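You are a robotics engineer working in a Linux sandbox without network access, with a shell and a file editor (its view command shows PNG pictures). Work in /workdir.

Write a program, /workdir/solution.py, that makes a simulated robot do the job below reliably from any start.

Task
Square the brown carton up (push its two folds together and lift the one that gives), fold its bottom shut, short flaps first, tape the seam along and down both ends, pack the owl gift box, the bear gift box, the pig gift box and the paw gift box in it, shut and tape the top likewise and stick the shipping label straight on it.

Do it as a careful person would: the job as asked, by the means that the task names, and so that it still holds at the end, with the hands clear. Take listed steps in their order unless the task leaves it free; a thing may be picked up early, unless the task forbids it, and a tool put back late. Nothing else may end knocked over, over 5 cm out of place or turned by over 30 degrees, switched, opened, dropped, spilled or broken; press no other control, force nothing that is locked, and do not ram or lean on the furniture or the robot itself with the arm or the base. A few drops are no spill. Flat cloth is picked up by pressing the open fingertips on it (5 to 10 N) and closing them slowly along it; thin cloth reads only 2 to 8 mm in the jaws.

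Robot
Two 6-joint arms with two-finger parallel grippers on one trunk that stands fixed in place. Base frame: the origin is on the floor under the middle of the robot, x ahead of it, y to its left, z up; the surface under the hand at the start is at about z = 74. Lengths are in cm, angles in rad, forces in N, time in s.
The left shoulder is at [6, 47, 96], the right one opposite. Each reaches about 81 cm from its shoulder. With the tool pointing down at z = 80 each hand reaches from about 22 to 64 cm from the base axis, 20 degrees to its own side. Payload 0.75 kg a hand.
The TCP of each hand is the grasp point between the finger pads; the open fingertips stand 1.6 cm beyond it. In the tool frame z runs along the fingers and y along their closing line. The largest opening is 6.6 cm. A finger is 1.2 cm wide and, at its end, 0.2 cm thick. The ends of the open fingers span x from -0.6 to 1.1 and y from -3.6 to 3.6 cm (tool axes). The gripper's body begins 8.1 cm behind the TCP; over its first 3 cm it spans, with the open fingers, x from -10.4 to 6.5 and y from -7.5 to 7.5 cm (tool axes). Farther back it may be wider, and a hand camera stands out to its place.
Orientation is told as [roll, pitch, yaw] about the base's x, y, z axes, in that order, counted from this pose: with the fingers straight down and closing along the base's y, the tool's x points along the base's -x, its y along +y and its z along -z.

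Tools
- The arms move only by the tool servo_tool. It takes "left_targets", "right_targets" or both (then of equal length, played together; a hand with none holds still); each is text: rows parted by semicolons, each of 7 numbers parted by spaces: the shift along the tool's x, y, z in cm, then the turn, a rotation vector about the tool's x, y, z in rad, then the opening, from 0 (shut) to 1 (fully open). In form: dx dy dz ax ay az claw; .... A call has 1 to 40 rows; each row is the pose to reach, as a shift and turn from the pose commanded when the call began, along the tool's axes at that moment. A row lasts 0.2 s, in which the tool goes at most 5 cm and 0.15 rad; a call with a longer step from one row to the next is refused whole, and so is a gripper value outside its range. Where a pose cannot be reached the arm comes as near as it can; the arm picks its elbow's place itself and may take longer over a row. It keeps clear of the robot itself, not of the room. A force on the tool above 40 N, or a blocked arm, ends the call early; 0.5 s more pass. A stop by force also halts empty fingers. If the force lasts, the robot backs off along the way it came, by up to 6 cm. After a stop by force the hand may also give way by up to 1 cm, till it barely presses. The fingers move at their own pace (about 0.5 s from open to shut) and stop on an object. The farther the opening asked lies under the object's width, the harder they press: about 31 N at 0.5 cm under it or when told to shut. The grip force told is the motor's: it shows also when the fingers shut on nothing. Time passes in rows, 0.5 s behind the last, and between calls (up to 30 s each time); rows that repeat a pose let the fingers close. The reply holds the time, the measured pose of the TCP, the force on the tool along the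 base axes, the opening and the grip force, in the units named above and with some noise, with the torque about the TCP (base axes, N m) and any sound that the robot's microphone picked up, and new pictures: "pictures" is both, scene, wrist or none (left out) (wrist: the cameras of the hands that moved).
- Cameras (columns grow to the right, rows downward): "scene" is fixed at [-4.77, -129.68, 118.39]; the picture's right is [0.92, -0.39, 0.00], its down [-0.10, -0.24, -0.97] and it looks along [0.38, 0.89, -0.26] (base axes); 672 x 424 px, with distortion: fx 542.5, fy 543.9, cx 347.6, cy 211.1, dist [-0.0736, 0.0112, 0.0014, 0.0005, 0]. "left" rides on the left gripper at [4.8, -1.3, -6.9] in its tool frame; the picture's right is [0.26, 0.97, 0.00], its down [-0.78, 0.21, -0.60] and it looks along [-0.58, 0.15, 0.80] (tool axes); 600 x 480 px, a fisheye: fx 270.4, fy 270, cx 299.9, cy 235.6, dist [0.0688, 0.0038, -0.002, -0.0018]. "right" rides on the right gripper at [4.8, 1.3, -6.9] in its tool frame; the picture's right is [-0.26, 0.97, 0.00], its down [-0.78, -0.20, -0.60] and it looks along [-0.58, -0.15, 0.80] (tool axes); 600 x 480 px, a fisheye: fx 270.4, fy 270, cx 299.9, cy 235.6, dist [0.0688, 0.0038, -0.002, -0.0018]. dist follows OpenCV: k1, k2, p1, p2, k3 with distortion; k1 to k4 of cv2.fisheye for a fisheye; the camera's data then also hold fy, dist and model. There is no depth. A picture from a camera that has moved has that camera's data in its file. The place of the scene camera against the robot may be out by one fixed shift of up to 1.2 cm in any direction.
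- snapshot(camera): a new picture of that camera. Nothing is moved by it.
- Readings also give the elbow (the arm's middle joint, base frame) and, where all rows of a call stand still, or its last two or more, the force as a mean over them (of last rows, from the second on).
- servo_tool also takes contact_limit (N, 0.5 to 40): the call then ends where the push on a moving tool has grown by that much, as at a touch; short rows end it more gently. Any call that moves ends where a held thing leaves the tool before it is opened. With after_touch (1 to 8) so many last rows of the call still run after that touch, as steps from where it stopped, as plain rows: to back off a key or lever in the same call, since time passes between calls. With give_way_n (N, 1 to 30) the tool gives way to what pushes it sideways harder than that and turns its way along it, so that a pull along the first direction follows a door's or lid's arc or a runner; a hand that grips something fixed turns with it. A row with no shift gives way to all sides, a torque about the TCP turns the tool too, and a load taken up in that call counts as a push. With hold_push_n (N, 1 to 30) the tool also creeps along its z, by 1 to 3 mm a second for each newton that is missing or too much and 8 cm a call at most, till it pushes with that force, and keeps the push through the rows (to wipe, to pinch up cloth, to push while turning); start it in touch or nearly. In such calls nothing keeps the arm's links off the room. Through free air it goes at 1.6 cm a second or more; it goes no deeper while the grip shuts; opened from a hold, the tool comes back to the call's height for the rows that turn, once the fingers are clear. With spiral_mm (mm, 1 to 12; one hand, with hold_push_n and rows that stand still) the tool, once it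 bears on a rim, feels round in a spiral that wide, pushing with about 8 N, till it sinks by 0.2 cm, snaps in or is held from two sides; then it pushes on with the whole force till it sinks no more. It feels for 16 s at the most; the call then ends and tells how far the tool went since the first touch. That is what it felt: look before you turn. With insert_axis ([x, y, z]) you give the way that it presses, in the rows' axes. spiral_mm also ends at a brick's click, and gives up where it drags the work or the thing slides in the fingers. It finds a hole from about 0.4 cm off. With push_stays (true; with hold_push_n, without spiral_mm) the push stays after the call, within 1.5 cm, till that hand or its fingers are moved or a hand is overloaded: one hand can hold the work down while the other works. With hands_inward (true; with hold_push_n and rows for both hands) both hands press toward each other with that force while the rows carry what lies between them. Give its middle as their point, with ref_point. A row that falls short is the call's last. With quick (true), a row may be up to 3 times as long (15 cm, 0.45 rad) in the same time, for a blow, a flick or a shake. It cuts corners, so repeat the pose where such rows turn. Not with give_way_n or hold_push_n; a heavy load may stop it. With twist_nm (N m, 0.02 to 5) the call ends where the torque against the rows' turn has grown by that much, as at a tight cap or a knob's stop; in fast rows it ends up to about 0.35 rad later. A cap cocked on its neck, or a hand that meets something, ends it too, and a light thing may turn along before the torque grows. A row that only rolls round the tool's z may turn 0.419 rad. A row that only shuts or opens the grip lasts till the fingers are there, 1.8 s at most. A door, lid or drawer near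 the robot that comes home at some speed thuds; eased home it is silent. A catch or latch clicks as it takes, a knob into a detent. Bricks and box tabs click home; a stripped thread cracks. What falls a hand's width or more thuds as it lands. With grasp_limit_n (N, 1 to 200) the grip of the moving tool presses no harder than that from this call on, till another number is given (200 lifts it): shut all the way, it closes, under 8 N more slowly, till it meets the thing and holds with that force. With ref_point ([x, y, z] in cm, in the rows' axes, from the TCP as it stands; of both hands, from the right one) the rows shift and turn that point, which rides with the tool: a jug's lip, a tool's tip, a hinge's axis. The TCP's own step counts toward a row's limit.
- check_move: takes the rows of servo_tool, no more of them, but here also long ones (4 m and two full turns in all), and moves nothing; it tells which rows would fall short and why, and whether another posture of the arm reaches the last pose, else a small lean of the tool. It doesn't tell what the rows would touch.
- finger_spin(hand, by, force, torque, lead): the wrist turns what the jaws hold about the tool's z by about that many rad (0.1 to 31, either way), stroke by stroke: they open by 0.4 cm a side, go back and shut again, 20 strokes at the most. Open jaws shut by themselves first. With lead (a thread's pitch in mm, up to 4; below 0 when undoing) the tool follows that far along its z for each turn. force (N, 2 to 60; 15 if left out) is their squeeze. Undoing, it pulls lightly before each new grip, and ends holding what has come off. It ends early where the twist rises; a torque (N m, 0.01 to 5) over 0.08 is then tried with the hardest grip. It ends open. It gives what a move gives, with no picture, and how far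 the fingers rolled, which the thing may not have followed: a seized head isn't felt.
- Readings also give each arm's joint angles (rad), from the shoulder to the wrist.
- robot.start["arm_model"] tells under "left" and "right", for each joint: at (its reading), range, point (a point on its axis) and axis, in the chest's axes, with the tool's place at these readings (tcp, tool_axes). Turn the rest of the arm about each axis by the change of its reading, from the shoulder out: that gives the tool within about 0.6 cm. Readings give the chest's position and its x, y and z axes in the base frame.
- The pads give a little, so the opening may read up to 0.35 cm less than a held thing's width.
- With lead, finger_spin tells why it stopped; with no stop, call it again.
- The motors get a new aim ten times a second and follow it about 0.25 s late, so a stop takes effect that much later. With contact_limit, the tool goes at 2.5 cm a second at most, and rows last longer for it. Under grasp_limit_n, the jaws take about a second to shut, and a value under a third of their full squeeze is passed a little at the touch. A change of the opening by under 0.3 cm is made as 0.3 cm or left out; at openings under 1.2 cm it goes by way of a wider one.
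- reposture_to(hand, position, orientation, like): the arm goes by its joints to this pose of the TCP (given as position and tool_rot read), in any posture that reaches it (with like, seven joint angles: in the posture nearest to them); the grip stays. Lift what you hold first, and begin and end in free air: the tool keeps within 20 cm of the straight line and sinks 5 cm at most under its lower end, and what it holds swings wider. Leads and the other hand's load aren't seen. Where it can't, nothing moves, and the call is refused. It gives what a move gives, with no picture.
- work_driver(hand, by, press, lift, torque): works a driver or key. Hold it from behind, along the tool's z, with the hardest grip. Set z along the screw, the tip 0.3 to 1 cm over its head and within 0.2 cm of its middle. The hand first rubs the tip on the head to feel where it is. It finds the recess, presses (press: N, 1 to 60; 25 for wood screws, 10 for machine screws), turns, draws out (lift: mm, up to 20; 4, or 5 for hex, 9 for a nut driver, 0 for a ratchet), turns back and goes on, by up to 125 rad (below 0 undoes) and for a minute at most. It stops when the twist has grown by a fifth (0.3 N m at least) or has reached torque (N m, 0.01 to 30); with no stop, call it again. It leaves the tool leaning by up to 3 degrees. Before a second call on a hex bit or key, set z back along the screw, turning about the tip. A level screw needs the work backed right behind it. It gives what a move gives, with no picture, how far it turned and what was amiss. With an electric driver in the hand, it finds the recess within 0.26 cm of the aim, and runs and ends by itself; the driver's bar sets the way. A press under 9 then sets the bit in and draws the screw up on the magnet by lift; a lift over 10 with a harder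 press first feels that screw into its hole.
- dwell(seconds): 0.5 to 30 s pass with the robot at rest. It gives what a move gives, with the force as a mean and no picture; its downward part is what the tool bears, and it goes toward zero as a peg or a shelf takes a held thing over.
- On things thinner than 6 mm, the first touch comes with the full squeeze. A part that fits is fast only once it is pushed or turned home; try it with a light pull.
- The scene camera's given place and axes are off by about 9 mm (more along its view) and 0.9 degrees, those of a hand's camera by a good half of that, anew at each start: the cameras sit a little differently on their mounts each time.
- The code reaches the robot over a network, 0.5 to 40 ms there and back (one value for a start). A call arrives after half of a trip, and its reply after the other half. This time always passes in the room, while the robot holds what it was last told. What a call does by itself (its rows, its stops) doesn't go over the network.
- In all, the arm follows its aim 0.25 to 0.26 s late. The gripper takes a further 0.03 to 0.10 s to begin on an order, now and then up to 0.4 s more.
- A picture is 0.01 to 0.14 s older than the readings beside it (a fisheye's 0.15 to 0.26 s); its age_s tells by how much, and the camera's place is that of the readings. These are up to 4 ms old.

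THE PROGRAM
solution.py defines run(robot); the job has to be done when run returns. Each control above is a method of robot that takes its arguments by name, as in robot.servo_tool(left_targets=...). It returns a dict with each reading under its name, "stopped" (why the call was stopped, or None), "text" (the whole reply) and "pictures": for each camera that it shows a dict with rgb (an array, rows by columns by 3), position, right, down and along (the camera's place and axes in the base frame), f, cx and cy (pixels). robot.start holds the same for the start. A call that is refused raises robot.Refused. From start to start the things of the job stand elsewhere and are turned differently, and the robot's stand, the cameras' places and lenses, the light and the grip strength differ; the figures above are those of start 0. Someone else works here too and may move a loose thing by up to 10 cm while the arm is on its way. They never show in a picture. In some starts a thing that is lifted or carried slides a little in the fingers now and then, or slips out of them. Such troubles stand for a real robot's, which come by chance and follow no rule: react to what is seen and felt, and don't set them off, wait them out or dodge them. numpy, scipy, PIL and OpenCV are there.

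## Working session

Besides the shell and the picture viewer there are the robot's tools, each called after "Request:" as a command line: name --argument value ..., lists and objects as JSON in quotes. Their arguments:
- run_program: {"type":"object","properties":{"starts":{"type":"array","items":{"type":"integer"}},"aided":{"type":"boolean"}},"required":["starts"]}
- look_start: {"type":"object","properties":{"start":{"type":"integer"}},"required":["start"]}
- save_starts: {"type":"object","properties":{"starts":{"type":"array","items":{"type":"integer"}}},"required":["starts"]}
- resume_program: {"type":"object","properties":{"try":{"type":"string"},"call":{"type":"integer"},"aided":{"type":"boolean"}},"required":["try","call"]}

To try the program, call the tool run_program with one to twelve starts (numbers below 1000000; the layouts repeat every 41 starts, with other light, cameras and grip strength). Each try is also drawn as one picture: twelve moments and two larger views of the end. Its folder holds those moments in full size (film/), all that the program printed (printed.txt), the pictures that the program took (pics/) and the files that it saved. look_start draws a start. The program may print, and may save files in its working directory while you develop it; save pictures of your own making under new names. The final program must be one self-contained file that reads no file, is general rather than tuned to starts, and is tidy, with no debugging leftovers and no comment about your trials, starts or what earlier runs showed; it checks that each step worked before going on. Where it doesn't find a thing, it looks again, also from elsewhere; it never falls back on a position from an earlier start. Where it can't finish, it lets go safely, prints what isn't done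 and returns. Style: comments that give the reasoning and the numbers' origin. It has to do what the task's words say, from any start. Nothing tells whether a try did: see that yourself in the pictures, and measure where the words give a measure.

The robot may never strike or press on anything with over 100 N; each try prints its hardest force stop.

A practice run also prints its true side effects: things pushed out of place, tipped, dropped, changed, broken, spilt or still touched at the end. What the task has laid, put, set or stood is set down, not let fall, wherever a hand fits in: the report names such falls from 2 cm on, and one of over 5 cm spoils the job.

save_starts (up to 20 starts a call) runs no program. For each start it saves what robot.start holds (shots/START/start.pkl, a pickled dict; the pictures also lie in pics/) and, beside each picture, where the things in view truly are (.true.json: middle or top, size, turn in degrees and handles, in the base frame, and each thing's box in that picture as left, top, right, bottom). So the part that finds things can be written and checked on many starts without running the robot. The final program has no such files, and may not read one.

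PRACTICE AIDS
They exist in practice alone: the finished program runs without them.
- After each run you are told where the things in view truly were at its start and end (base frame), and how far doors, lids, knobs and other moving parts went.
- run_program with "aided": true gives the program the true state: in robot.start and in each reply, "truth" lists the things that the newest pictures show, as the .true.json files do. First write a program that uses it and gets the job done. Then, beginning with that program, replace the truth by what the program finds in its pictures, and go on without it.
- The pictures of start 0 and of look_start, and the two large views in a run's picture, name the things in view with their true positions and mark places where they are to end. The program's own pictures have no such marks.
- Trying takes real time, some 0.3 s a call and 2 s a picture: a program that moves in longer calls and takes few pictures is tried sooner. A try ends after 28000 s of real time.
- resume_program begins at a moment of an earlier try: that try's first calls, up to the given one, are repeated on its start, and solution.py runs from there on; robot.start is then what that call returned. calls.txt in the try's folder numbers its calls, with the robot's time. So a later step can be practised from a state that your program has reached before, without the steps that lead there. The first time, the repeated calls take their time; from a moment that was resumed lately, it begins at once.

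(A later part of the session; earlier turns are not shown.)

```bash
cd /workdir && ls p && wc -l p/*.py && cmp solution.py final_133.py && grep -n "def " p/80_job.py
```

```text
10_geometry.py
20_arm.py
30_things.py
40_rig.py
50_view.py
55_fit.py
60_eyes.py
70_plans.py
80_job.py
   147 p/10_geometry.py
   119 p/20_arm.py
   385 p/30_things.py
   269 p/40_rig.py
   139 p/50_view.py
   116 p/55_fit.py
   337 p/60_eyes.py
   616 p/70_plans.py
   597 p/80_job.py
  2725 total
17:    def __init__(self, robot):
29:    def carton(self):
33:    def carton(self, carton):
36:    def reach(self, name, plans, *claws, alone=True):
54:    def approach(self, name, planner, *claws, alone=True):
62:    def carry(self, side, name, put_down):
67:    def see_load(self, side, *cameras):
73:    def release(self, side, claw, thing=None):
79:    def lower(self, side):
89:    def lay_out(self):
106:    def in_the_way(self, name):
112:    def make_room(self):
122:    def take_gift(self, name, side, carton=None):
136:    def park_gift(self, side):
149:    def drag(self, chooser, down=DRAG):
153:        def stroke(side, path, *_):
168:    def touch_table(self, side, pose):
174:    def raise_walls(self):
194:        def spoke(angle):
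197:        def pushes(angle, less=0):
204:        def squeeze_along(angles, less=0, stay=0):
229:    def see_walls(self):
238:    def square_up(self):
247:    def stand_up(self):
258:    def pinch(self, side):
266:    def slide(self, side, goal, leaving=None):
279:    def lead_to(self, goal, within=1.5):
288:    def bend(self, pair, angle, seconds, rest):
307:    def splay(self, pair, rest):
311:    def fold_short(self):
324:    def fold_long(self):
330:    def right_gun(self):
345:    def take_gun(self):
357:    def put_gun_back(self, first_grip, side):
367:    def return_gun(self):
373:    def taping_spot(self, within=2.0):
379:    def tape(self):
396:        def way(keys):
399:        def roll(keys, speed=3):
435:    def turn_over(self):
438:        def plans(carton):
460:    def open_top(self):
465:    def pack(self, name):
489:    def take_label(self):
502:    def lay_label(self):
522:    def pat_label(self):
538:    def steps(self):
539:        def closing(end):
552:    def let_go(self):
575:    def attempt(self, title, step):
590:def run(robot):
```

```bash
cd /workdir && cat peek.py && cat mkf.py && cat add_sq.py
```

```text
import numpy as np
def run(robot):
    S = robot.start; o = open('out.txt', 'w')
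    for s in ('left', 'right'): print(s, S[s + '_position'], S[s + '_tool_rot'], S[s + '_wrist_force'], S[s + '_width'], file=o)
    T = {}
    for c in ('scene', 'right', 'left'):
        t = robot.snapshot(camera=c)['truth']; T.update({x['name']: x for x in (t['things'] if isinstance(t, dict) else t)})
    for k in ('brown carton right wall', 'brown carton left wall'):
        if k in T: print({a: T[k].get(a) for a in ('centre', 'pivot', 'axis', 'now')}, file=o)
"""mkf.py RUN START CALL STEP LAST 'carton expr' [add]: dev build that resumes a final run"""
exec(open('/workdir/d2.py').read())
import zlib, py_compile
r, n, call, first, last = map(int, sys.argv[1:6]); E = eyes_after_survey((r, n)); f = f'/workdir/tmp/job{r}_{n}.pkl'
job = Job(SimpleNamespace(Refused=KeyError, start=shot(0)[0])); job.things.update(E.scene.things); job.scene.edge, job.scene.bare = E.scene.edge, E.scene.bare
if not os.path.exists(f):
    job.eyes.survey = lambda: 0; job.lay_out(); pickle.dump({k: freeze(getattr(job, k)) for k in ('folding', 'taping', 'packing', 'packer', 'needed')}, open(f, 'wb'))
J = pickle.load(open(f, 'rb')); folding, taping, packing = (thaw(J[k]) for k in ('folding', 'taping', 'packing')); T = job.things
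for g in GIFT_SIZES: del T[g]
C = lambda spot, *f, fl=False: Carton(None, f, fl).put_at(spot)
T['carton'] = eval(sys.argv[6]); print('folding', told(folding), 'taping', told(taping), 'packing', told(packing))
S = dict(call=call, t=0, things={k: freeze(v) for k, v in T.items()}, map=(job.scene.edge, job.scene.bare), eyes=(E.mounts, E.casts), job=J, hands={s: dict(faults=h.faults) for s, h in E.rig.hands.items()})
s = ''.join(open(f).read() for f in sorted(glob.glob('/workdir/p/[1-8]*.py')) + ['truth.py', 'dev_log.py', 'dev_job.py'] + sys.argv[7:])
s += f"""
RESUME = {zlib.compress(pickle.dumps(S))!r}
FIRST, LAST, RESCUE, QUIET = {first}, {last}, 0, 0
_restore = restore
def restore(job, S):
    _restore(job, S)
    for h in job.rig.hands.values(): h.read(job.rig.robot.start); h.halt()
"""
open('/workdir/solution.py', 'w').write(s); py_compile.compile('/workdir/solution.py', doraise=True)

_send1 = Rig.send
def send_sq(self, commands, **limits):
    f = sys._getframe(); names = []
    while f: names.append(f.f_code.co_name); f = f.f_back
    if names[1] != 'move' or names[2] not in ('raise_walls', 'squeeze_along'): return _send1(self, commands, **limits)
    n = len(next(iter(commands.values()))); k = int(np.ceil(n / np.ceil(n / 9)))
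    for a in range(0, n, k):
        try: _send1(self, {s: c[a:a + k] for s, c in commands.items()}, **limits)
        finally:
            r = self.robot.snapshot(camera='scene'); t = r['truth']; T = {x['name']: x for x in (t['things'] if isinstance(t, dict) else t)}; w = T.get('brown carton right wall')
            if w:
                p, c = vec(*w['pivot']), vec(*w['centre']); ax = vec(*w['axis']); p = p + ax * (ax @ (c - p)); d = (c - p) / norm(c - p); fold = p + 16.2 * d; e = place(self.right.now) - fold
                say(' wall %.0f slope %.0f' % (w['now'], atan2(d[2], -d[1])), 'crease', p, 'yaw %.0f' % atan2(-ax[1], -ax[0]), 'tip-fold (out, up, along)', vec(e @ d, e @ np.cross(ax, d), e @ ax), 'miss', self.right.miss, 'F', -vec(*r['right_wrist_force']).round() if 'right_wrist_force' in r else '', 'L', self.left.miss)
            else: say(' miss', self.right.miss, 'L', self.left.miss)
    return False
import sys
Rig.send = send_sq
def attempt1(self, title, step):
    try: step(); return True
    except self.troubles as t: print(t); return False
Job.attempt = attempt1
```

```bash
cd /workdir && sed -n 1,330p p/80_job.py
```

```text
# ==== The job =====================================================================================

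GIFT_SQUEEZE = 10  # holds a gift box, and doesn't dent it
DRAG = -9 * Z  # more than the joints' friction can take away
PAT = -6 * Z  # sticks the label, and hardly bends the flap under it
HOLD_DOWN = -18 * Z  # flattens both long flaps, and keeps the carton from sliding under the gun
FLAP_LOOK = LEFT, 38, 60  # from this far and at this slope, both long flaps are wholly in view


# What a hand holds, how wide the fingers stand on it, and how it is put down safely.
Held = namedtuple('Held', 'name thing width put_down')


class Job:
    def __init__(self, robot):
        self.scene = Scene()
        self.things, self.rig = self.scene.things, Rig(robot, self.scene)
        self.eyes = Eyes(self.rig)
        self.folding = self.taping = self.packing = self.packer = self.needed = self.gun_home = None
        self.higher = 0.06  # the fingertips come to rest that much too low
        self.risings = ()  # how far the walls may have risen
        self.complaints = ''  # what has gone wrong so far
        self.unsure = ()  # flaps that may stand anyhow if the step breaks off
        self.held, self.troubles = {}, (Trouble, robot.Refused)

    @property
    def carton(self):
        return self.things['carton']

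    @carton.setter
    def carton(self, carton):
        self.things['carton'] = carton

    def reach(self, name, plans, *claws, alone=True):
        """Takes the hands to the starts of their plans and looks again from there, since a thing
        may be moved while they are on their way. Returns the plans, put right by that look, or
        none if it was."""
        before, sides = self.things[name].pose, [plan.side for plan in plans]
        if least_room(plans) < -1.5:
            if alone:  # it may have been seen wrongly
                self.eyes.find(name, sides[0])
            raise Trouble(f'there is no room for the hands at the {name}')
        self.rig.rest(*(side for side in SIDES if alone and side not in sides))
        for plan, claw in sorted(zip(plans, claws), key=lambda pair: self.rig.rests(pair[0].side)):
            self.rig.travel(plan.side, plan.path[0], claw)
        if not self.eyes.glance(name, *sides, 'scene'):
            self.eyes.find(name, sides[0])
        elif near(before, self.things[name].pose, 1.5, 6):
            return [plan._replace(path=self.things[name].pose @ inv(before) @ plan.path) for plan in plans]
        return []

    def approach(self, name, planner, *claws, alone=True):
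        """Plans and reaches until the thing is found where it was planned for."""
        for _ in range(3):
            plans = planner(self.things[name])
            if plans := self.reach(name, [plans] if isinstance(plans, Plan) else plans, *claws, alone=alone):
                return plans
        raise Trouble(f'the {name} is not where it seemed to be')

    def carry(self, side, name, put_down):
        hand, thing = self.rig.hands[side], self.things.pop(name)
        hand.hold(thing, inv(thing.pose) @ hand.now)
        self.held[side] = Held(name, thing, hand.width, partial(put_down, side))

    def see_load(self, side, *cameras):
        name, thing, width, _ = self.held[side]
        grip = self.eyes.grip_on(side, name, thing, side, *cameras)
        expect(self.rig.hands[side].width > width / 2, f'the {name} has slipped out')
        return grip

    def release(self, side, claw, thing=None):
        hand, held = self.rig.hands[side], self.held.pop(side)
        self.things[held.name] = thing or held.thing.but(pose=hand.now @ inv(hand.load.grip))
        hand.load = Load()
        self.rig.grip(side, claw)

    def lower(self, side):
        """Sets the load down on the table under the hand."""
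        hand = self.rig.hands[side]
        bulk = moved(hand.now, hand.load.bulk)
        self.rig.move({side: [at(z=TABLE - (bulk[:, 2] - 0.6 * bulk[:, 3]).min()) @ hand.now]}, 5)
        self.release(side, 0.6)
        self.rig.back_off(side)

    # ---- Making room

    def lay_out(self):
        """Chooses where each step is done as if the gift boxes weren't there."""
        self.eyes.survey()
        clear = self.scene.without(*GIFT_SIZES)
        self.taping, plans = choose_taping_spot(clear)
        self.folding, folding = choose_folding_spot(clear, self.taping)
        squaring, opening = choose_squaring_spot(clear, self.carton, self.folding)
        for self.packer in SIDES:  # the left hand is nearer to the boxes, the right one to the carton
            self.packing, packing = choose_packing_spot(clear, self.taping, self.packer)
            if least_room(packing[:len(GIFT_SIZES)]) > 0.3:
                break
        cartons = (self.taping, self.folding, self.packing.but(pose=self.packing.pose @ at(2)), self.packing,
                   Flat(squaring.pose @ at(0, 7)))
        bulk = np.vstack([plan.swept.reshape(-1, 5) for plan in plans + folding + opening + packing]
                         + [moved(carton.pose, carton.bulk) for carton in cartons])
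        self.needed = bulk[bulk[:, 2] - bulk[:, 3] < TABLE + 7]

    def in_the_way(self, name):
        gift = self.things[name]
        later = self.scene.without(carton=self.packing)
        return (gap_between(moved(gift.pose, gift.bulk), self.needed) < 2
                or plan_take_gift(later, name, self.packer).cost > 1.5)

    def make_room(self):
        """A box that the packing hand can't take is first passed to it by the other one."""
        ways = list(itertools.product(SLOTS, SIDES))
        while ways := [way for way in ways if self.in_the_way(way[0])]:
            name, side = min(ways, key=lambda way: (
                plan_take_gift(self.scene, *way).cost + 3 * (way[1] != self.packer)))
            self.take_gift(name, side)
            self.park_gift(side)
            ways = [way for way in ways if way not in ((name, side), (name, OTHER[self.packer]))]

    def take_gift(self, name, side, carton=None):
        rig, hand = self.rig, self.rig.hands[side]
        plan, = self.approach(name, lambda _: plan_take_gift(self.scene, name, side, carton), 1.0)
        before = self.things[name].pose
        rig.glide({side: plan.path[1:2]})
        expect(self.eyes.glance(name, side) and near(before, self.things[name].pose, 1.5, 10),
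               f'the {name} box is not under the hand')
        goal = self.things[name].pose @ inv(before) @ plan.path[2]
        rig.move({side: [goal @ at(z=-4), goal]}, 4, contact_limit=12)
        expect(hand.miss[2] < self.things[name].half[2] - 0.5, f'a finger met the {name} box')
        expect(4.3 < rig.grip(side, 0, GIFT_SQUEEZE) < 5.9, f'the {name} box is not in the fingers')
        self.carry(side, name, self.park_gift)
        rig.move({side: plan_lift(self.scene, hand).path})

    def park_gift(self, side):
        rig, gift = self.rig, self.held[side].thing
        scene = self.scene.without(later=self.packing) if side == self.packer else self.scene
        plan = plan_park_gift(scene, gift, side, rig.hands[side].load.grip, self.needed, self.packer)
        spot = plan.path[-1] @ inv(rig.hands[side].load.grip)
        rig.travel(side, plan.path[0])
        grip = self.see_load(side)
        rig.move({side: at(z=vec(2, -0.2)) @ spot @ grip}, 5)
        self.release(side, 1.0, gift.but(pose=spot))
        rig.glide({side: [spot @ grip @ at(z=-8)]})

    # ---- Squaring up

    def drag(self, chooser, down=DRAG):
        """The carton doesn't follow exactly, so its goal is chosen anew after each stroke."""
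        rig, claw = self.rig, float(isinstance(self.carton, Carton))

        def stroke(side, path, *_):
            sunk = rig.press(side, path[1], down) @ inv(path[1])
            way = place(path[-2]) - place(path[1])
            pull = down + 0.4 * norm(down) * way / max(norm(way), 4)  # against the table's friction
            return side, [*(Push(sunk @ pose, pull) for pose in path[1:-1]), Push(sunk @ path[-2], down), *path[-2:]]

        for _ in range(6):
            strokes = plan_drag(self.scene, self.carton, chooser())
            if not strokes:
                return
            if plans := self.reach('carton', strokes[0], claw, claw):
                rig.move(dict(itertools.starmap(stroke, plans)), 5)
                self.carton = self.carton.but(pose=plans[0].path[-1] @ inv(plans[0].path[0]) @ self.carton.pose)
                self.eyes.find('carton', RIGHT, 30, 80)

    def touch_table(self, side, pose):
        """How much higher than thought the fingertips meet the table, starting from this pose."""
        self.rig.glide({side: [at(z=1.5) @ pose]}, 5)
        expect(self.rig.move({side: [at(z=-2.5) @ pose]}, 2, contact_limit=5), 'the table is not felt')
        return self.rig.hands[side].now[2, 3] - pose[2, 3]

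    def raise_walls(self):
        """The left fingertips stand on the table as a stop. The right ones push the other fold
        toward them and lift it, then lead it round, pressing toward its crease to stay on it.

        The push opens the carton only if it meets the fold within about 0.15 cm of its middle. The
        way in which a try fails tells whether the next must be higher, lower or gentler. A fold that
        has risen already can't be met so exactly, and is caught between half open fingers.
        """
        rig, fork = self.rig, isinstance(self.carton, Carton)
        left, right = self.approach('carton', lambda carton: plan_square(self.scene, *flattened(carton)),
                                    0, 0.45 * fork)
        flat, risen = flattened(self.carton)
        turn, hardest = flat.pose[:3, :3], hardest_squeeze(flat) - 1.5 * self.complaints.count('blocked')
        stop, clear = at(z=self.touch_table(LEFT, left.path[1])) @ left.path[2:4]
        raised_by = at(*turn @ (0, 2, 0.5)) if fork else at(z=self.touch_table(RIGHT, right.path[1]) + self.higher)
        beside, fold = raised_by @ right.path[2:4]
        for _ in range(2):  # each time trims the hand to the height
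            rig.glide({RIGHT: [at(z=1) @ beside, beside, blend(beside, fold, 0.4)]}, 4)
        rig.move({LEFT: [stop, Push(stop, -8 * Z)], RIGHT: [fold]}, 3)

        def spoke(angle):
            return turn @ (0, cos(angle), -sin(angle))

        def pushes(angle, less=0):
            squeeze = np.interp(angle, (10, 30, 80, 110, OVERBEND), (hardest, 9, 7, 7, 3)) - less
            diagonal = WIDTH * spoke(angle) + LENGTH * spoke(0)
            force = squeeze * diagonal / norm(diagonal) + np.interp(angle, (10, 80), (0, 8)) * spoke(angle)
            return (Push(stop, -0.5 * squeeze * spoke(0) - 8 * Z),
                    Push(at(*2 * WIDTH * (spoke(risen) - spoke(angle))) @ fold, force))

        def squeeze_along(angles, less=0, stay=0):
            """Tells how far apart the folds are then."""
            angles = np.maximum(angles, risen)
            rig.move(dict(zip(SIDES, zip(*(pushes(angle, less) for angle in angles)))), 3, stay)
            if rig.right.miss @ spoke(angles[-1]) > 1.8:
                self.higher -= 0.15
                raise Trouble('the fingertips slipped over the fold')
            return apart(rig.left.now, rig.right.now)[0]

        self.risings = 8, 22, 40, 60, 80
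        # At 30 degrees the folds are 1.3 cm nearer to each other, unless the carton only tilts.
        shut = squeeze_along((risen, 5), stay=8) - 0.6
        if squeeze_along((14, 22, 30)) > shut and not fork:
            self.higher += 0.15
            squeeze_along((22, 14, 7, risen), 3)
            raise Trouble('the carton does not open')
        squeeze_along(range(40, 81, 10))
        self.carton = raised(Flat(flat.pose @ at(0, 1)), 90)
        rig.move({LEFT: [stop, clear, *left.path[4:]]})  # level at first, or the fold goes up with it
        rig.move({RIGHT: [pushes(angle)[1] for angle in np.linspace(90, OVERBEND, 5)]}, 4)
        rig.wait(15)
        rig.move({RIGHT: [Push(pose, force * share) for share, (_, (pose, force)) in
                          zip((0.6, 0.4, 0.3, 0.2, 0), map(pushes, (125, 115, 105, 95, 85)))]}, 3)
        rig.glide({RIGHT: [at(*turn @ (0, -4, 4)) @ rig.right.aim]})

    def see_walls(self):
        """How far the short walls have risen."""
        flat, _ = flattened(self.carton)
        shapes = [flat, *(raised(flat, angle) for angle in self.risings)]
        flat, risen = flattened(self.eyes.find('carton', RIGHT, 30, 60, shapes))
        if risen < 5:
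            self.carton = flat
        return risen

    def square_up(self):
        for enough in (83, 83, 78, 78):  # folding the flaps draws the last few degrees straight
            if self.see_walls() > enough:
                return
            if isinstance(self.carton, Flat):
                self.drag(lambda: choose_squaring_spot(self.scene, self.carton, self.folding)[0])
            self.raise_walls()
        raise Trouble('the carton does not stay square')

    def stand_up(self):
        rig, goal = self.rig, self.carton.put_at(self.packing if self.carton.floored else self.folding)
        if self.carton.upright:
            return
        plan, = self.approach('carton', lambda tube: plan_stand(self.scene, tube, goal), 0.9)
        rig.move({RIGHT: plan.path[1:2]}, 5)
        self.pinch(RIGHT)
        rig.move({RIGHT: plan.path[2:-1]})
        self.release(RIGHT, 0.6, goal)
        rig.glide({RIGHT: plan.path[-1:]})

    def pinch(self, side):
        if not 0.1 < self.rig.grip(side, 0) < 0.7:
            self.rig.grip(side, 0.6)
            raise Trouble('the flap is not in the fingers')
        self.carry(side, 'carton', self.lower)

    # ---- Folding

    def slide(self, side, goal, leaving=None):
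        """`leaving` is the way out for the other hand, if that is still at the carton."""
        rig, beside = self.rig, self.rig.hands[OTHER[side]].bulk() if leaving else NOTHING
        plan, = self.approach('carton', lambda carton: plan_slide(self.scene, carton, goal, side, beside),
                              0.6, alone=not leaving)
        rig.move({side: plan.path[1:2]}, 6)
        self.pinch(side)
        if leaving:
            rig.glide(leaving)
        rig.move({side: plan.path[2:-1]}, 6)
        self.release(side, 0.6)
        rig.glide({side: plan.path[-1:]})

    def lead_to(self, goal, within=1.5):
        for _ in range(4):
            carton = self.eyes.find('carton', LEFT)
            goal = carton.put_at(goal)
            if near(carton.pose, goal.pose, within, 3.3 * within):
                return
            self.slide(RIGHT, goal)
        raise Trouble('the carton does not get to its place')

    def bend(self, pair, angle, seconds, rest):
        """Holds a pair of flaps at an angle until their creases have set, to come to `rest`. A flap
        takes about 4 N."""
        plans = self.approach('carton', lambda carton: plan_bend(self.scene, carton, pair, angle), 0, 0)
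        ways = {}
        for plan in plans:
            steps = np.diff(place(plan.path), axis=0)
            pushes = np.clip(1.35 * np.arange(-1, len(steps) - 1), 0, 4) / np.maximum(norm(steps), 0.1)
            ways[plan.side] = list(map(Push, plan.path[1:], steps * pushes[:, None]))
        self.unsure = pair
        self.rig.move(ways, 5)
        expect(all(norm(hand.miss) < 2 for hand in self.rig.hands.values()), 'a flap is jammed')
        self.rig.wait(seconds)
        self.rig.glide({plan.side: plan.path[::-1] for plan in plans})
        self.carton = self.carton.with_flaps(pair, rest)
        self.eyes.find('carton', *FLAP_LOOK)
        self.unsure = ()
        return self.carton.flaps[list(pair)].mean()

    def splay(self, pair, rest):
        if self.carton.flaps[list(pair)].max() > rest / 2:
            self.bend(pair, SPLAY[rest], 10, rest)

    def fold_short(self):
        """The long flaps jam on short ones that stand more than about 6 degrees open, so these are
        overbent, for which the long ones must make way. Without a floor the carton would shear under
        the first, level part of that push, which is therefore done while they still keep it square."""
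        self.lead_to(self.folding)
        if not self.carton.floored and self.carton.flaps[list(SHORT)].min() < 30:
            self.bend(SHORT, 90, 5, 58)
        self.splay(LONG, EASED)
        for more in (0, 6, 12):
            if self.bend(SHORT, SHORT_FOLD + more, 25, 90) > 85:
                return
        raise Trouble('the short flaps spring open')

    def fold_long(self):
        self.lead_to(self.taping)
        expect(self.bend(LONG, LONG_FOLD, 20, 53) > 42, 'the long flaps spring open')

    # ---- Taping

    def right_gun(self):
```

```bash
cd /workdir && sed -n 1,260p p/70_plans.py
```

```text
# ==== Planning the steps ==========================================================================
# Each planner lists the ways in which a step could be done and returns the one with most room.

PAD = at(z=0.5)  # the pads bear 0.5 cm behind the fingertips; a held thing swivels about that point
ALL_ROUND = range(-180, 180, 45)


def plan_look(scene, hand, beside, target, distance, slope, azimuth=None):
    """A pose from which the hand's camera looks down on a point at about this slope. The point is
    put some 20 degrees from the fingers' line, where the open fingers hide nothing."""
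    o = options(azimuth=range(-180, 180, 20), slope=slope - vec(0, 10, 20, 30, -10),
                roll=range(-180, 180, 30), off=(8, 20, 32), far=(1, 0.85, 1.2))
    paths = (at(*target) @ rz(o.azimuth) @ ry(o.slope) @ rx(o.roll) @ at(-distance * o.far)
             @ ry(o.off - 90) @ DOWN @ at(*-CAMERA[hand.side]))
    cost = ((o.slope - slope) / 15) ** 2 + ((o.off - 20) / 20) ** 2 + (4 * (o.far - 1)) ** 2
    cost += norm(posture(hand.side, paths)[0] - posture(hand.side, hand.aim)[0]) / 300
    if azimuth is not None:
        cost += (wrap(o.azimuth - azimuth) / 25) ** 2
    return scene.best(hand.side, paths, 1, scene.blocks(), o, cost, hand.load.bulk, beside, 3.5)


def plan_tour(scene, side, beside, random):
    """Nine poses that look at the things, in postures as unlike each other as can be."""
    marks = np.array([place(block.pose) for block in scene.blocks()])
    o = options(draw=range(1500))
    targets = 0.7 * random.choice(marks, o.draw.shape) + 0.3 * marks.mean(0)
    azimuth, slope, roll, far = random.uniform((-180, 30, -70, 20), (180, 90, 70, 34), o.draw.T.shape + (4,)).T
    paths = (at(*np.moveaxis(targets, -1, 0)) @ rz(azimuth) @ ry(slope) @ rx(roll) @ at(-far) @ ry(-70)
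             @ DOWN @ at(*-CAMERA[side]))
    plans = scene.ranked(side, paths, 1, scene.blocks(), o, beside=beside, enough=5, count=90)
    poses = np.array([plan.path[0] for plan in plans if plan.room > 4])
    expect(len(poses) >= 9, f'the {side} hand has no room to look round')
    joints, chosen = posture(side, poses)[0] / (20, 15, 25, 25, 18, 80), [0]
    while len(chosen) < 9:
        chosen.append(norm(joints[:, None] - joints[chosen]).min(1).argmax())
    return poses[sorted(chosen, key=lambda k: -joints[k, 5])]


# ---- Gift boxes

def plan_take_gift(scene, name, side, carton=None):
    """Across a side that fits the jaws, at the box's middle, so that it hangs in balance; and, if
    it is to go into a carton, with a grip that gets it there."""
    gift = scene.things[name]
    fits = [a for a, half in ((0, gift.half[1]), (90, gift.half[0])) if 2 * half < JAW - 1]
    o = options(azimuth=[a + turn for a in fits for turn in (0, 180)],
                lean=(-25, -12, 0, 10, 20, 28, 36, 45), tilt=(0, -12, 12),
                along=vec(0, -0.25, 0.25, -0.5, 0.5) * gift.half[0])
    grips = rz(o.azimuth) @ at(o.along) @ pointing(0, o.lean, 0, o.tilt) @ PAD
    cost = ((o.lean - PACKING_LEAN) / 15) ** 2 + (o.tilt / 8) ** 2 + o.along ** 2
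    plans = scene.ranked(side, gift.pose @ grips @ at(z=vec(-13, -6, 0)), 1, scene.blocks(name), o, cost,
                         enough=1.2, count=12 if carton else 1)
    if carton:
        plans = [tightened(plan, plan_pack(scene, carton, name, side, inv(gift.pose) @ plan.path[-1]).room)
                 for plan in plans]
    return min(plans, key=lambda plan: plan.cost)


def plan_lift(scene, hand):
    """Straight up, or first aside if the box lies under the label or a flap."""
    o = options(aside=(0, 2, 4), azimuth=ALL_ROUND)
    aside = o.aside * vec(0.5, 1, 1, 1, 1)
    paths = at(aside * cos(o.azimuth), aside * sin(o.azimuth), vec(0.8, 1.2, 3, 5, 8)) @ hand.aim
    return scene.best(hand.side, paths, hand.width / JAW, scene.blocks(), o, o.aside / 10, hand.load.bulk, enough=1)


def plan_park_gift(scene, gift, side, grip, needed, packer):
    """To a free place that the other steps don't need, within easy reach of the hand that packs.
    The other hand may also choose a needed place, from which the box is then moved on."""
    radius = norm(gift.half[:2])
    spots = lattice(range(22, 64, 2), range(-50, 44, 2), [TABLE + gift.half[2]])
    there = balls(spots[:, None], radius)
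    free = np.array([scene.gaps(there, scene.blocks()).min(1), scene.inside_edge(spots) - radius + 1,
                     gap_between(there, needed)])
    crowded, outside, in_the_way = np.maximum(5 - free, 0) ** 2 / 2 + 99 * (free < 1)
    reach = norm(spots[:, None, :2] - [SHOULDER[side][:2], SHOULDER[packer][:2]])
    costs = (crowded + outside + np.minimum(in_the_way, 999 if side == packer else 4)
             + (np.maximum(np.abs(reach - 46).max(1) - 8, 0) / 3) ** 2 + norm(spots - place(gift.pose)) / 30)
    o = options(spot=np.argsort(costs)[:300], turn=range(0, 360, 20))
    k = o.spot.astype(int)
    paths = at(spots[k, 0], spots[k, 1], spots[k, 2] + vec(7, 0)) @ rz(o.turn) @ grip
    plans = scene.ranked(side, paths, 1, scene.blocks(), o,
                         costs[k] + np.abs(wrap(o.turn - yaw(gift.pose))) / 200, enough=3, count=400)

    def later(plan):
        taking = plan_take_gift(scene.without(gift=gift.but(pose=plan.path[-1] @ inv(grip))), 'gift', packer)
        yield tightened(taking, 6 * taking.room, 3)

    return cheapest([(plan.cost, plan) for plan in plans], later)[0]


# The order of packing, and for each box how far from the seam it goes and on top of which. The
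# short flaps have to swing far into the carton to stay shut, so the boxes go in two stacks across
# its middle, where those flaps leave 6 cm free. The two lower ones go first, since the hand's camera
# would not pass a finished stack.
SLOTS = {'owl': (-3.2, None), 'pig': (5.0, None), 'paw': (4.8, 'pig'), 'bear': (-3.2, 'owl')}
PACKING_LEAN = 28  # lifts the hand's bracket over the rim, and still keeps its camera off the boxes


def slot(name):
    """The box's middle in the carton's frame."""
    y, below = SLOTS[name]
    return vec(0, y, BOARD - WALL + GIFT_SIZES[name][2] / 2 + (GIFT_SIZES[below][2] if below else 0))


def plan_pack(scene, carton, name, side, grip):
    """Down near the middle, out to the slot below the rim but above the other boxes, and down.

    The box may come down a little tilted; it then stands on an edge and settles when let go.
    """
    half, (_, y, z) = vec(*GIFT_SIZES[name]) / 2, slot(name)
    o = options(turn=range(-90, 181, 90 if half[0] == half[1] else 180),
                pitch=(0, -6, 6, -14, 14), tilt=(0, -8, 8))
    attitude = rz(o.turn) @ rx(o.tilt) @ ry(o.pitch)
    heights = z - half[2] + np.abs(attitude[..., 2, :3]) @ half + vec(19, 9, 5.5, 0)
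    paths = carton.pose @ at(0, y * vec(0.3, 0.5, 1, 1), heights) @ attitude @ grip
    packed = [Block(carton.pose @ at(*slot(other)) @ rz(90), vec(*GIFT_SIZES[other]) / 2, 1)
              for other in itertools.takewhile(name.__ne__, SLOTS)]
    blocks = scene.blocks('carton', *SLOTS) + worked_on(carton.blocks(), 0.1) + packed
    return scene.best(side, paths, 0.92, blocks, o, (o.pitch / 10) ** 2 + (o.tilt / 10) ** 2, enough=1.5)


# ---- Squaring up

def plan_stroke(scene, carton, goal, handles, claw=0, lift=5):
    """Fingertips that are pressed on the carton at these handles slide it over the table. Open
    ones stand astride the seam."""
    o = options(azimuth=(0, -45, -90), lean=(0, 15, 30, 42), roll=ALL_ROUND)
    track, blocks = blend(carton.pose, goal, vec(0, 0, 0.33, 0.67, 1, 1)), scene.blocks('carton')
    hands = at(z=lift * vec(1, 0, 0, 0, 0, 1)) @ pointing(o.azimuth, o.lean, o.roll)
    cost = (o.lean / 40) ** 2 + np.abs(o.roll) / 400 + 30 * claw * (1 - np.abs(hands[:, :1, 1, 1]))
    plans = [scene.ranked(side, track @ at(*handle) @ hands, claw, blocks, o, cost, count=20)
             for side, handle in handles.items()]
    *left, right = best_pair(*plans) if LEFT in handles else plans[0][:1]
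    sweep = moved(track, carton.bulk)
    gaps = scene.gaps(sweep, blocks)[:, len(FIXED) + 2:]
    spare = (gaps - np.minimum(gaps[0], 1.5)).min(initial=0)
    return [*left, tightened(right, 2 + 2 * spare)._replace(swept=np.concatenate([right.swept, sweep], 1))]


def plan_drag(scene, carton, goal):
    """The strokes that get it there. The flat carton turns as it likes under one hand, so two press
    on the ends of the wall that it lies on. The right one may first have to fetch it nearer."""
    if goal is carton:
        return []
    if isinstance(carton, Carton):
        return [plan_stroke(scene, carton, goal.pose, {RIGHT: (0, 0, 0.3)}, 1, 5 + FLAP * cos(carton.flaps.min()))]
    both = {LEFT: (0, 9, 0.7), RIGHT: (0, -10, 1.1)}
    ways = [[plan_stroke(scene, carton, goal.pose, both)]]
    for share in (0.6, 1) * bool(least_room(ways[0][0]) < 1):
        nearer = Flat(at(*share * (goal.middle - carton.middle)) @ carton.pose)
        ways.append([plan_stroke(scene, carton, nearer.pose, {RIGHT: (0, -WIDTH, 1.2)}),
                     plan_stroke(scene, nearer, goal.pose, both)])
    return min(ways, key=lambda way: sum(plan.cost + 1 for plan in itertools.chain(*way)))


def on_arc(angle):
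    """Where the right fold is, in the flat carton's frame, when the short walls have risen so."""
    return at(0, -LENGTH - 2 * WIDTH * cos(angle), BOARD / 2 + 2 * WIDTH * sin(angle))


OVERBEND = 133  # creases spring back by some 45 degrees, and the walls' go no further than 135


def hardest_squeeze(flat):
    """The right arm stops as blocked once a push bends its first joint by about 7 degrees."""
    lever = abs(apply(inv(flat.pose), [SHOULDER[RIGHT]])[0, 0])
    return min(625 / lever, 15)


def plan_square(scene, flat, risen=Flat.ANGLE):
    """The ends of shut fingers against the two folds, leaning so that nothing else touches them.
    A flat pad would bear on both layers and hold them shut."""
    o = options(x=(0, -2.5, 2.5), lean=(35, 40, 46), swing=(0, -20, 20, -40, 40), roll=(90, -90))
    cost = (o.x / 3) ** 2 + (o.swing / 30) ** 2
    blocks = scene.blocks('carton')
    wall = Block(flat.pose @ at(0, LENGTH) @ rx(5) @ at(z=WIDTH), vec(DEPTH, 0.2, WIDTH), 5)
    paths = (flat.pose @ at(o.x, LENGTH + vec(2.2, 2.2, 0.3, 3, 5, 12), vec(8, 0, 0, 0.1, 6, 17))
             @ pointing(o.swing - 90, o.lean, o.roll))
    left = scene.best(LEFT, paths, 0, blocks + [wall], o, cost + ((o.lean - 42) / 15) ** 2)
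    way = np.concatenate([at(0, -LENGTH - 2 * WIDTH - 2.2, vec(8, 0)), at(0, -2.2) @ on_arc(vec(risen)),
                          on_arc(np.linspace(risen, OVERBEND, 6))])
    paths = flat.pose @ at(o.x) @ way @ pointing(o.swing + 90, o.lean, o.roll)
    cost += ((o.lean - 35) / 15) ** 2 + ((o.x - left.choice.x) / 3) ** 2 + max(14 - hardest_squeeze(flat), 0) ** 2
    right = scene.best(RIGHT, paths, 0, blocks, o, cost)
    # Overbent, the left wall leans far out, and the carton may have slid 2 cm that way.
    leaning = flat.pose @ at(0, LENGTH + 2) @ rx(90 - OVERBEND) @ at(z=WIDTH)
    sweep = moved(leaning, filling((DEPTH, 0.2, WIDTH), 0.8))
    return tightened(left, scene.gaps(sweep, blocks).min()), right


def plan_stand(scene, tube, goal):
    """The upper bottom flap is pinched close to its crease, where it hardly bends. The carton is
    tipped onto its top flaps and turned, just clear of the table."""
    o = options(roll=(0, 180), lean=(0, -10, 10, -20, 20), short=(0.8, 2.2), turn=(0, 180), lift=(3, 9))
    grip = at(0, WIDTH + BOARD / 2, o.short) @ pointing(0, o.lean, o.roll)
    slanted = at(0, WIDTH + BOARD / 2, o.short) @ pointing(0, o.lean, o.roll, -10)  # clears the bench
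    middle = tube.pose @ at(z=-WALL / 2)
    share, tipped = vec(0, 0.05, 0.15, 0.4, 0.7, 1, 1), vec(90, 60, 30, 0, 0, 0, 0)
    x, y, _ = (place(middle) + np.outer(share, place(goal.pose) - place(middle))).T
    z = (TABLE + (WIDTH + BOARD) * sin(tipped) + (goal.height - WALL / 2) * cos(tipped)
         + o.lift * vec(1, 1, 1, 1, 1, 1, 0))
    track = (at(x, y, z) @ rz(yaw(middle) + share * wrap(yaw(goal.pose) + o.turn - yaw(middle)))
             @ rx(tipped) @ at(z=WALL / 2))
    paths = chain(tube.pose @ at(0, vec(0.5, 0), vec(11, 0)) @ slanted, track @ grip, at(z=9.5) @ track[:, -1:] @ grip)
    cost = (o.lean / 15) ** 2 + o.short / 2 + o.lift / 20
    blocks = scene.blocks('carton')
    frames = chain(np.tile(tube.pose, (1, 2, 1, 1)), track, track[:, -1:])
    sweeps = moved(track, tube.bulk)
    cost = cost[:, 0] + np.maximum(2 - scene.gaps(sweeps, blocks).min((1, 2)), 0) ** 2
    flap = Block(frames @ tube.parts[3].pose @ at(z=-1.5), tube.parts[3].half, 9)
    return scene.best(RIGHT, paths, 0.9, blocks + [flap], o, cost)


# ---- Flaps

def flap_way(flap, other, angle):
    """A fingertip's way from above and beside a flap round its crease, in the crease's frame. It
    goes nearer to the crease as the flap turns in, not to run off it.

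    If the two flaps stand unlike, pushing both would shove the carton aside. Then the one that is
    further in goes first, and pins the carton down for the other."""
    if angle < 0:
        stages = np.linspace(max(flap, other), angle, 4)
    elif min(flap, other) > 45 or abs(flap - other) < 15:
        stages = np.linspace(min(flap, other, 50), angle, 4)
    else:
        stages = (min(flap, 50), 90, 90, angle) if flap > other else (flap, flap, 90, angle)
    angles = np.interp(np.linspace(0, 3, 10), range(4), stages)
    radii = np.interp(angles * np.sign(angle), (-45, 0, 45, 90, 130), (7, 6.3, 6.3, 5.3, 4.8))
    ends = vec(FLAP, radii[0]) * sin(angles[0])
    beside = ends.min() - 2.7 if angle > 0 else ends.max() + 2.9
    above = max(FLAP * cos(flap) + 3, FLAP * cos(other) + 3, 7)
    return at(np.r_[beside, beside, radii * sin(angles)], 0,
              np.r_[above, radii[0] * cos(angles[0]), radii * cos(angles)])


def plan_bend(scene, carton, pair, angle):
    """The hands push opposite flaps along one line, so that the light carton stays where it is.
    Pushes that are 2 cm out of line are enough to shear it flat."""
    # Past 90 degrees a finger that leans more would bear on the rim.
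    lean = 10 if angle < 0 else 42 if angle <= 90 else 0
    o = options(lean=lean + vec(0, -12, 8), tilt=(0, -15, 15, -28, 28, -40, 40), roll=ALL_ROUND)
    cost = ((o.lean - lean) / 15) ** 2 + (o.tilt / 35) ** 2 + (o.roll % 90) / 200
    # A flap that is bent outward bears with its edge on the finger, 1.7 cm behind the tip.
    hands = at(0, 1.7 * sin(o.tilt) * (angle < 0)) @ pointing(0, o.lean, o.roll, o.tilt)
    panels = [block for i, block in enumerate(carton.blocks()) if i not in pair]
    blocks = scene.blocks('carton') + worked_on(panels, 3)
    creases = carton.pose @ carton.but(skew=0).creases  # a flap that is led askew may catch on the rim
    leftness = norm(place(creases) - SHOULDER[RIGHT]) - norm(place(creases) - SHOULDER[LEFT])
    pair = sorted(pair, key=lambda flap: -leftness[flap])

    def plans(aside):
        return best_pair(*(
            scene.ranked(side, creases[flaps[0]] @ at(0, aside * MIRROR[side]) @ flap_way(*carton.flaps[flaps], angle)
                         @ hands, 0, blocks, o, cost + aside ** 2 / 6, enough=1.5, count=30)
            for side, flaps in zip(SIDES, (pair, pair[::-1]))))

    best = plans(0)
    for aside in (2, -2):
```

```bash
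cd /workdir && ls runs | tail -5; ls runs/133* | head -20; grep -n -E "^ *(18[3-7])\b" runs/133_start225/calls.txt | cut -c1-900; cat p/40_rig.py | sed -n 1,200p
```

```text
133_start226
133_start227
133_start228
134_start225
135_start225
runs/133_start221:
calls.txt
film
film.png
pics
printed.txt
solution.py

runs/133_start222:
calls.txt
film
film.png
pics
printed.txt
solution.py

runs/133_start223:
calls.txt
film
film.png
183:183 337.9 s servo_tool
184:184 341.0 s servo_tool
185:185 346.5 s servo_tool
186:186 351.3 s servo_tool
187:187 355.8 s servo_tool
# ==== Driving the arms ============================================================================
# The joints are springs with friction. Each is sent further than it is meant to go: by what its
# friction holds back, by what it sags, and by what a wanted push or a load bends it. The figures
# come from comparing commands with readings, in free air and pressing on the table.

FRICTION = vec(0.2, 0.63, 0.4, 0.3, 0.3, 0.3)
SAG = vec(0, 0.23, 0.11, 0, 0, 0)
STIFFNESS = vec(6000, 24000, 22000, 7800, 3700, 1040)  # N cm for each radian
JAW = 6.6
REST = {side: at(30, -38 * MIRROR[side], 106) @ pointing(20 * MIRROR[side], 0) for side in SIDES}

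# A waypoint with the force that the hand is to exert there.
Push = namedtuple('Push', 'pose force')
# What a hand carries, in the hand's frame; `contact` is the point with which it pushes.
Load = namedtuple('Load', 'bulk grip weight balance contact', defaults=[NOTHING, None, 0.0, 0 * Z, 0 * Z])


class Hand:
    """One hand: where it is meant to be (`aim`), was sent (`sent`) and is (`now`)."""

    def __init__(self, side, reply):
        self.side, self.load, self.faults = side, Load(), np.zeros(9)
        self.read(reply)
        self.claw = min(self.width / JAW, 1.0)
        self.halt()

    def read(self, reply):
        roll, pitch, turn = np.degrees(reply[self.side + '_tool_rot'])
        self.reading = at(*reply[self.side + '_position']) @ rz(turn) @ ry(pitch) @ rx(roll) @ DOWN @ TIP
        self.now = truly(self.side, self.reading, self.faults)
        self.width = reply[self.side + '_width']

    def correct(self, faults):
        self.faults = self.faults + faults
        now = truly(self.side, self.reading, self.faults)
        self.aim, self.now = now @ inv(self.now) @ self.aim, now

    def halt(self):
        self.aim, self.sent = self.now, self.reading
        self.force, self.drag = 0 * Z, SAG / FRICTION

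    @property
    def miss(self):
        return place((self.now - self.aim) @ at(*self.load.contact))

    def hold(self, thing, grip):
        self.load = Load(moved(inv(grip), thing.bulk), grip, thing.WEIGHT,
                         *apply(inv(grip), [thing.BALANCE, thing.CONTACT]))

    def trim(self, share):
        """Rows count from the robot's last command, which is never told. A hand that rests off
        its aim in free air shows that this lies elsewhere than thought."""
        self.sent = self.sent @ blend(at(), inv(self.aim) @ self.now, share)

    def bulk(self):
        return arm_bulk(self.side, posture(self.side, self.now)[0], self.claw, self.load.bulk)

    def commands(self, poses, forces):
        """What to send so that the hand passes through these poses with these forces."""
        joints = posture(self.side, at(*-self.faults[6:]) @ [self.aim, *poses])[0]
        drags = []
        for step in wrap(np.diff(joints, axis=0)):
            self.drag = np.clip(self.drag + step / 0.23, -1, 1)
            drags.append(self.drag)
        joints = joints[1:]
        points = [self.load.contact, self.load.balance]
        nudged = tip_at(self.side, joints[:, None] + np.degrees(1e-4) * np.eye(6))
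        levers = (apply(nudged, points) - apply(tip_at(self.side, joints), points)[:, None]) / 1e-4
        torques = np.einsum('njk,nk->nj', levers[:, :, 0], forces)
        torques += levers[:, :, 1, 2] * self.load.weight
        joints = joints - self.faults[:6] + FRICTION * drags - SAG + np.degrees(torques / STIFFNESS)
        return tip_at(self.side, np.clip(joints, JOINT_LOW, JOINT_HIGH))


class Rig:
    def __init__(self, robot, scene):
        self.robot, self.scene = robot, scene
        self.hands = {side: Hand(side, robot.start) for side in SIDES}
        self.left, self.right = self.hands.values()
        self.heard = ''
        self.random = np.random.default_rng(0)

    def take(self, reply):
        for hand in self.hands.values():
            hand.read(reply)
        self.heard += str(reply.get('heard', ''))
        return reply

    def wait(self, seconds):
        calls = int(np.ceil(seconds / 30))
        for _ in range(calls):
            self.take(self.robot.dwell(seconds=max(seconds / calls, 0.5)))

    def send(self, commands, **limits):
        """Plays poses row by row. Tells whether a touch that was asked for ended them early."""
        for first in range(0, len(next(iter(commands.values()))), 40):
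            rows = {}
            for side, poses in commands.items():
                hand, poses = self.hands[side], poses[first:first + 40]
                steps = to_steps(TIP @ inv(hand.sent) @ poses @ inv(TIP))
                rows[side + '_targets'] = '; '.join(
                    ' '.join('%.4f' % v for v in (*s[:3], *np.radians(s[3:]), hand.claw))
                    for s in steps)
                hand.sent = poses[-1]
            reply = self.take(self.robot.servo_tool(**rows, **limits))
            why = reply['stopped'] or next((key for key in reply if 'out of reach' in key), None)
            if why:
                touched = 'contact_limit' in limits and 'as much as was asked' in why
                for side in SIDES:
                    if side in commands or side + ' hand' in why:
                        self.hands[side].halt()
                expect(touched, why)
                return True
        return False

    def move(self, ways, speed=8.0, stay=0, **limits):
        """Takes the hands straight from waypoint to waypoint, in step with each other.

        `ways` gives each hand its poses or pushes. A row lasts 0.2 s; in it a hand turns at most
        6.5 degrees and its push changes by at most 1.5 N, which bends the arm by up to 1.3 cm.
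        """
        keys = {side: [Push(self.hands[side].aim, self.hands[side].force)]
                + [key if isinstance(key, Push) else Push(key, 0 * Z) for key in way]
                for side, way in ways.items()}
        poses, forces = ({side: [] for side in ways} for _ in range(2))
        for k in range(1, max(map(len, keys.values()))):
            legs = {side: (way[min(k, len(way)) - 1], way[min(k, len(way) - 1)])
                    for side, way in keys.items()}
            rows = max(max(*np.divide(apart(a.pose, b.pose), (0.2 * speed, min(0.7 * speed, 6.5))),
                           norm(b.force - a.force) / 1.5, 1) for a, b in legs.values())
            shares = np.linspace(0, 1, int(np.ceil(rows)) + 1)[1:]
            for side, (a, b) in legs.items():
                poses[side] += list(blend(a.pose, b.pose, shares))
                forces[side] += list(a.force + np.outer(shares, b.force - a.force))
        commands = {}
        for side in ways:
            hand = self.hands[side]
            commands[side] = hand.commands(poses[side] + poses[side][-1:] * stay,
                                           np.array(forces[side] + forces[side][-1:] * stay))
            hand.aim, hand.force = keys[side][-1]
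        # A trim, or friction that changes sides, may make a step too long for one row.
        legs = {side: list(zip([self.hands[side].sent, *way], way)) for side, way in commands.items()}
        rows = np.max([[np.divide(apart(*leg), (4.5, 8)) for leg in way] for way in legs.values()], (0, 2))
        return self.send({side: np.concatenate([blend(*leg, np.linspace(0, 1, int(n) + 2)[1:])
                                                for leg, n in zip(way, rows)])
                          for side, way in legs.items()}, **limits)

    def glide(self, ways, speed=8.0):
        """A move that ends in free air, where the hands can be trimmed."""
        self.move(ways, speed)
        for side in ways:
            hand = self.hands[side]
            if not near(hand.aim, hand.now, 1.5, 6):
                hand.trim(1)
                self.move({side: [hand.aim]})
            hand.trim(0.6)

    def grip(self, side, claw, force=200):
        """Opens or shuts the fingers and tells the width at which they stand."""
        hand = self.hands[side]
        hand.claw = claw
        self.move({side: [Push(hand.aim, hand.force)]}, stay=3 if force == 200 else 7,
                  grasp_limit_n=force)
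        return hand.width

    def press(self, side, pose, force, within=2.0):
        """Presses on a surface that is thought to lie at `pose`, and tells where it does lie.

        The arm is a spring, so the force is right only once the aim is where the hand is held.
        """
        hand, along, found = self.hands[side], force / norm(force), pose
        self.move({side: [Push(pose, hand.force if hand.force.any() else 0.3 * force), Push(pose, force)]}, 5)
        for _ in range(3):
            sunk = hand.miss @ along
            found = at(*sunk * along) @ found
            expect(apart(found, pose)[0] < within, f'the {side} hand met no surface where expected')
            self.move({side: [Push(found, force)]})
            if abs(hand.miss @ along) < 0.2:
                break
        return found

    def travel(self, side, goal, claw=None):
        """Takes a hand to a pose in free air, round whatever is in the way."""
        hand = self.hands[side]
        if claw is None or hand.load.grip is not None:
            claw = hand.claw
        route = self.route(hand, goal, max(claw, hand.claw))
        hand.claw, poses = claw, []
        for first, last in zip(route, route[1:]):
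            probe = tip_at(side, np.linspace(first, last, 21))
            rows = max(20 * np.max(np.transpose(apart(probe[:-1], probe[1:])) / (3.4, 6.3)),
                       np.abs(last - first).max() / 10)
            poses += list(tip_at(side, np.linspace(first, last, int(rows) + 2)[1:]))
        self.glide({side: poses}, 18)

    def route(self, hand, goal, claw):
        """Postures between which the joints can run evenly with 3 cm to spare, or near the two
        ends with as much as there is. Ways round are drawn at random, mostly with the arm raised."""
        side, load = hand.side, hand.load.bulk
        ends, span = posture(side, np.array([hand.aim, goal]))
```

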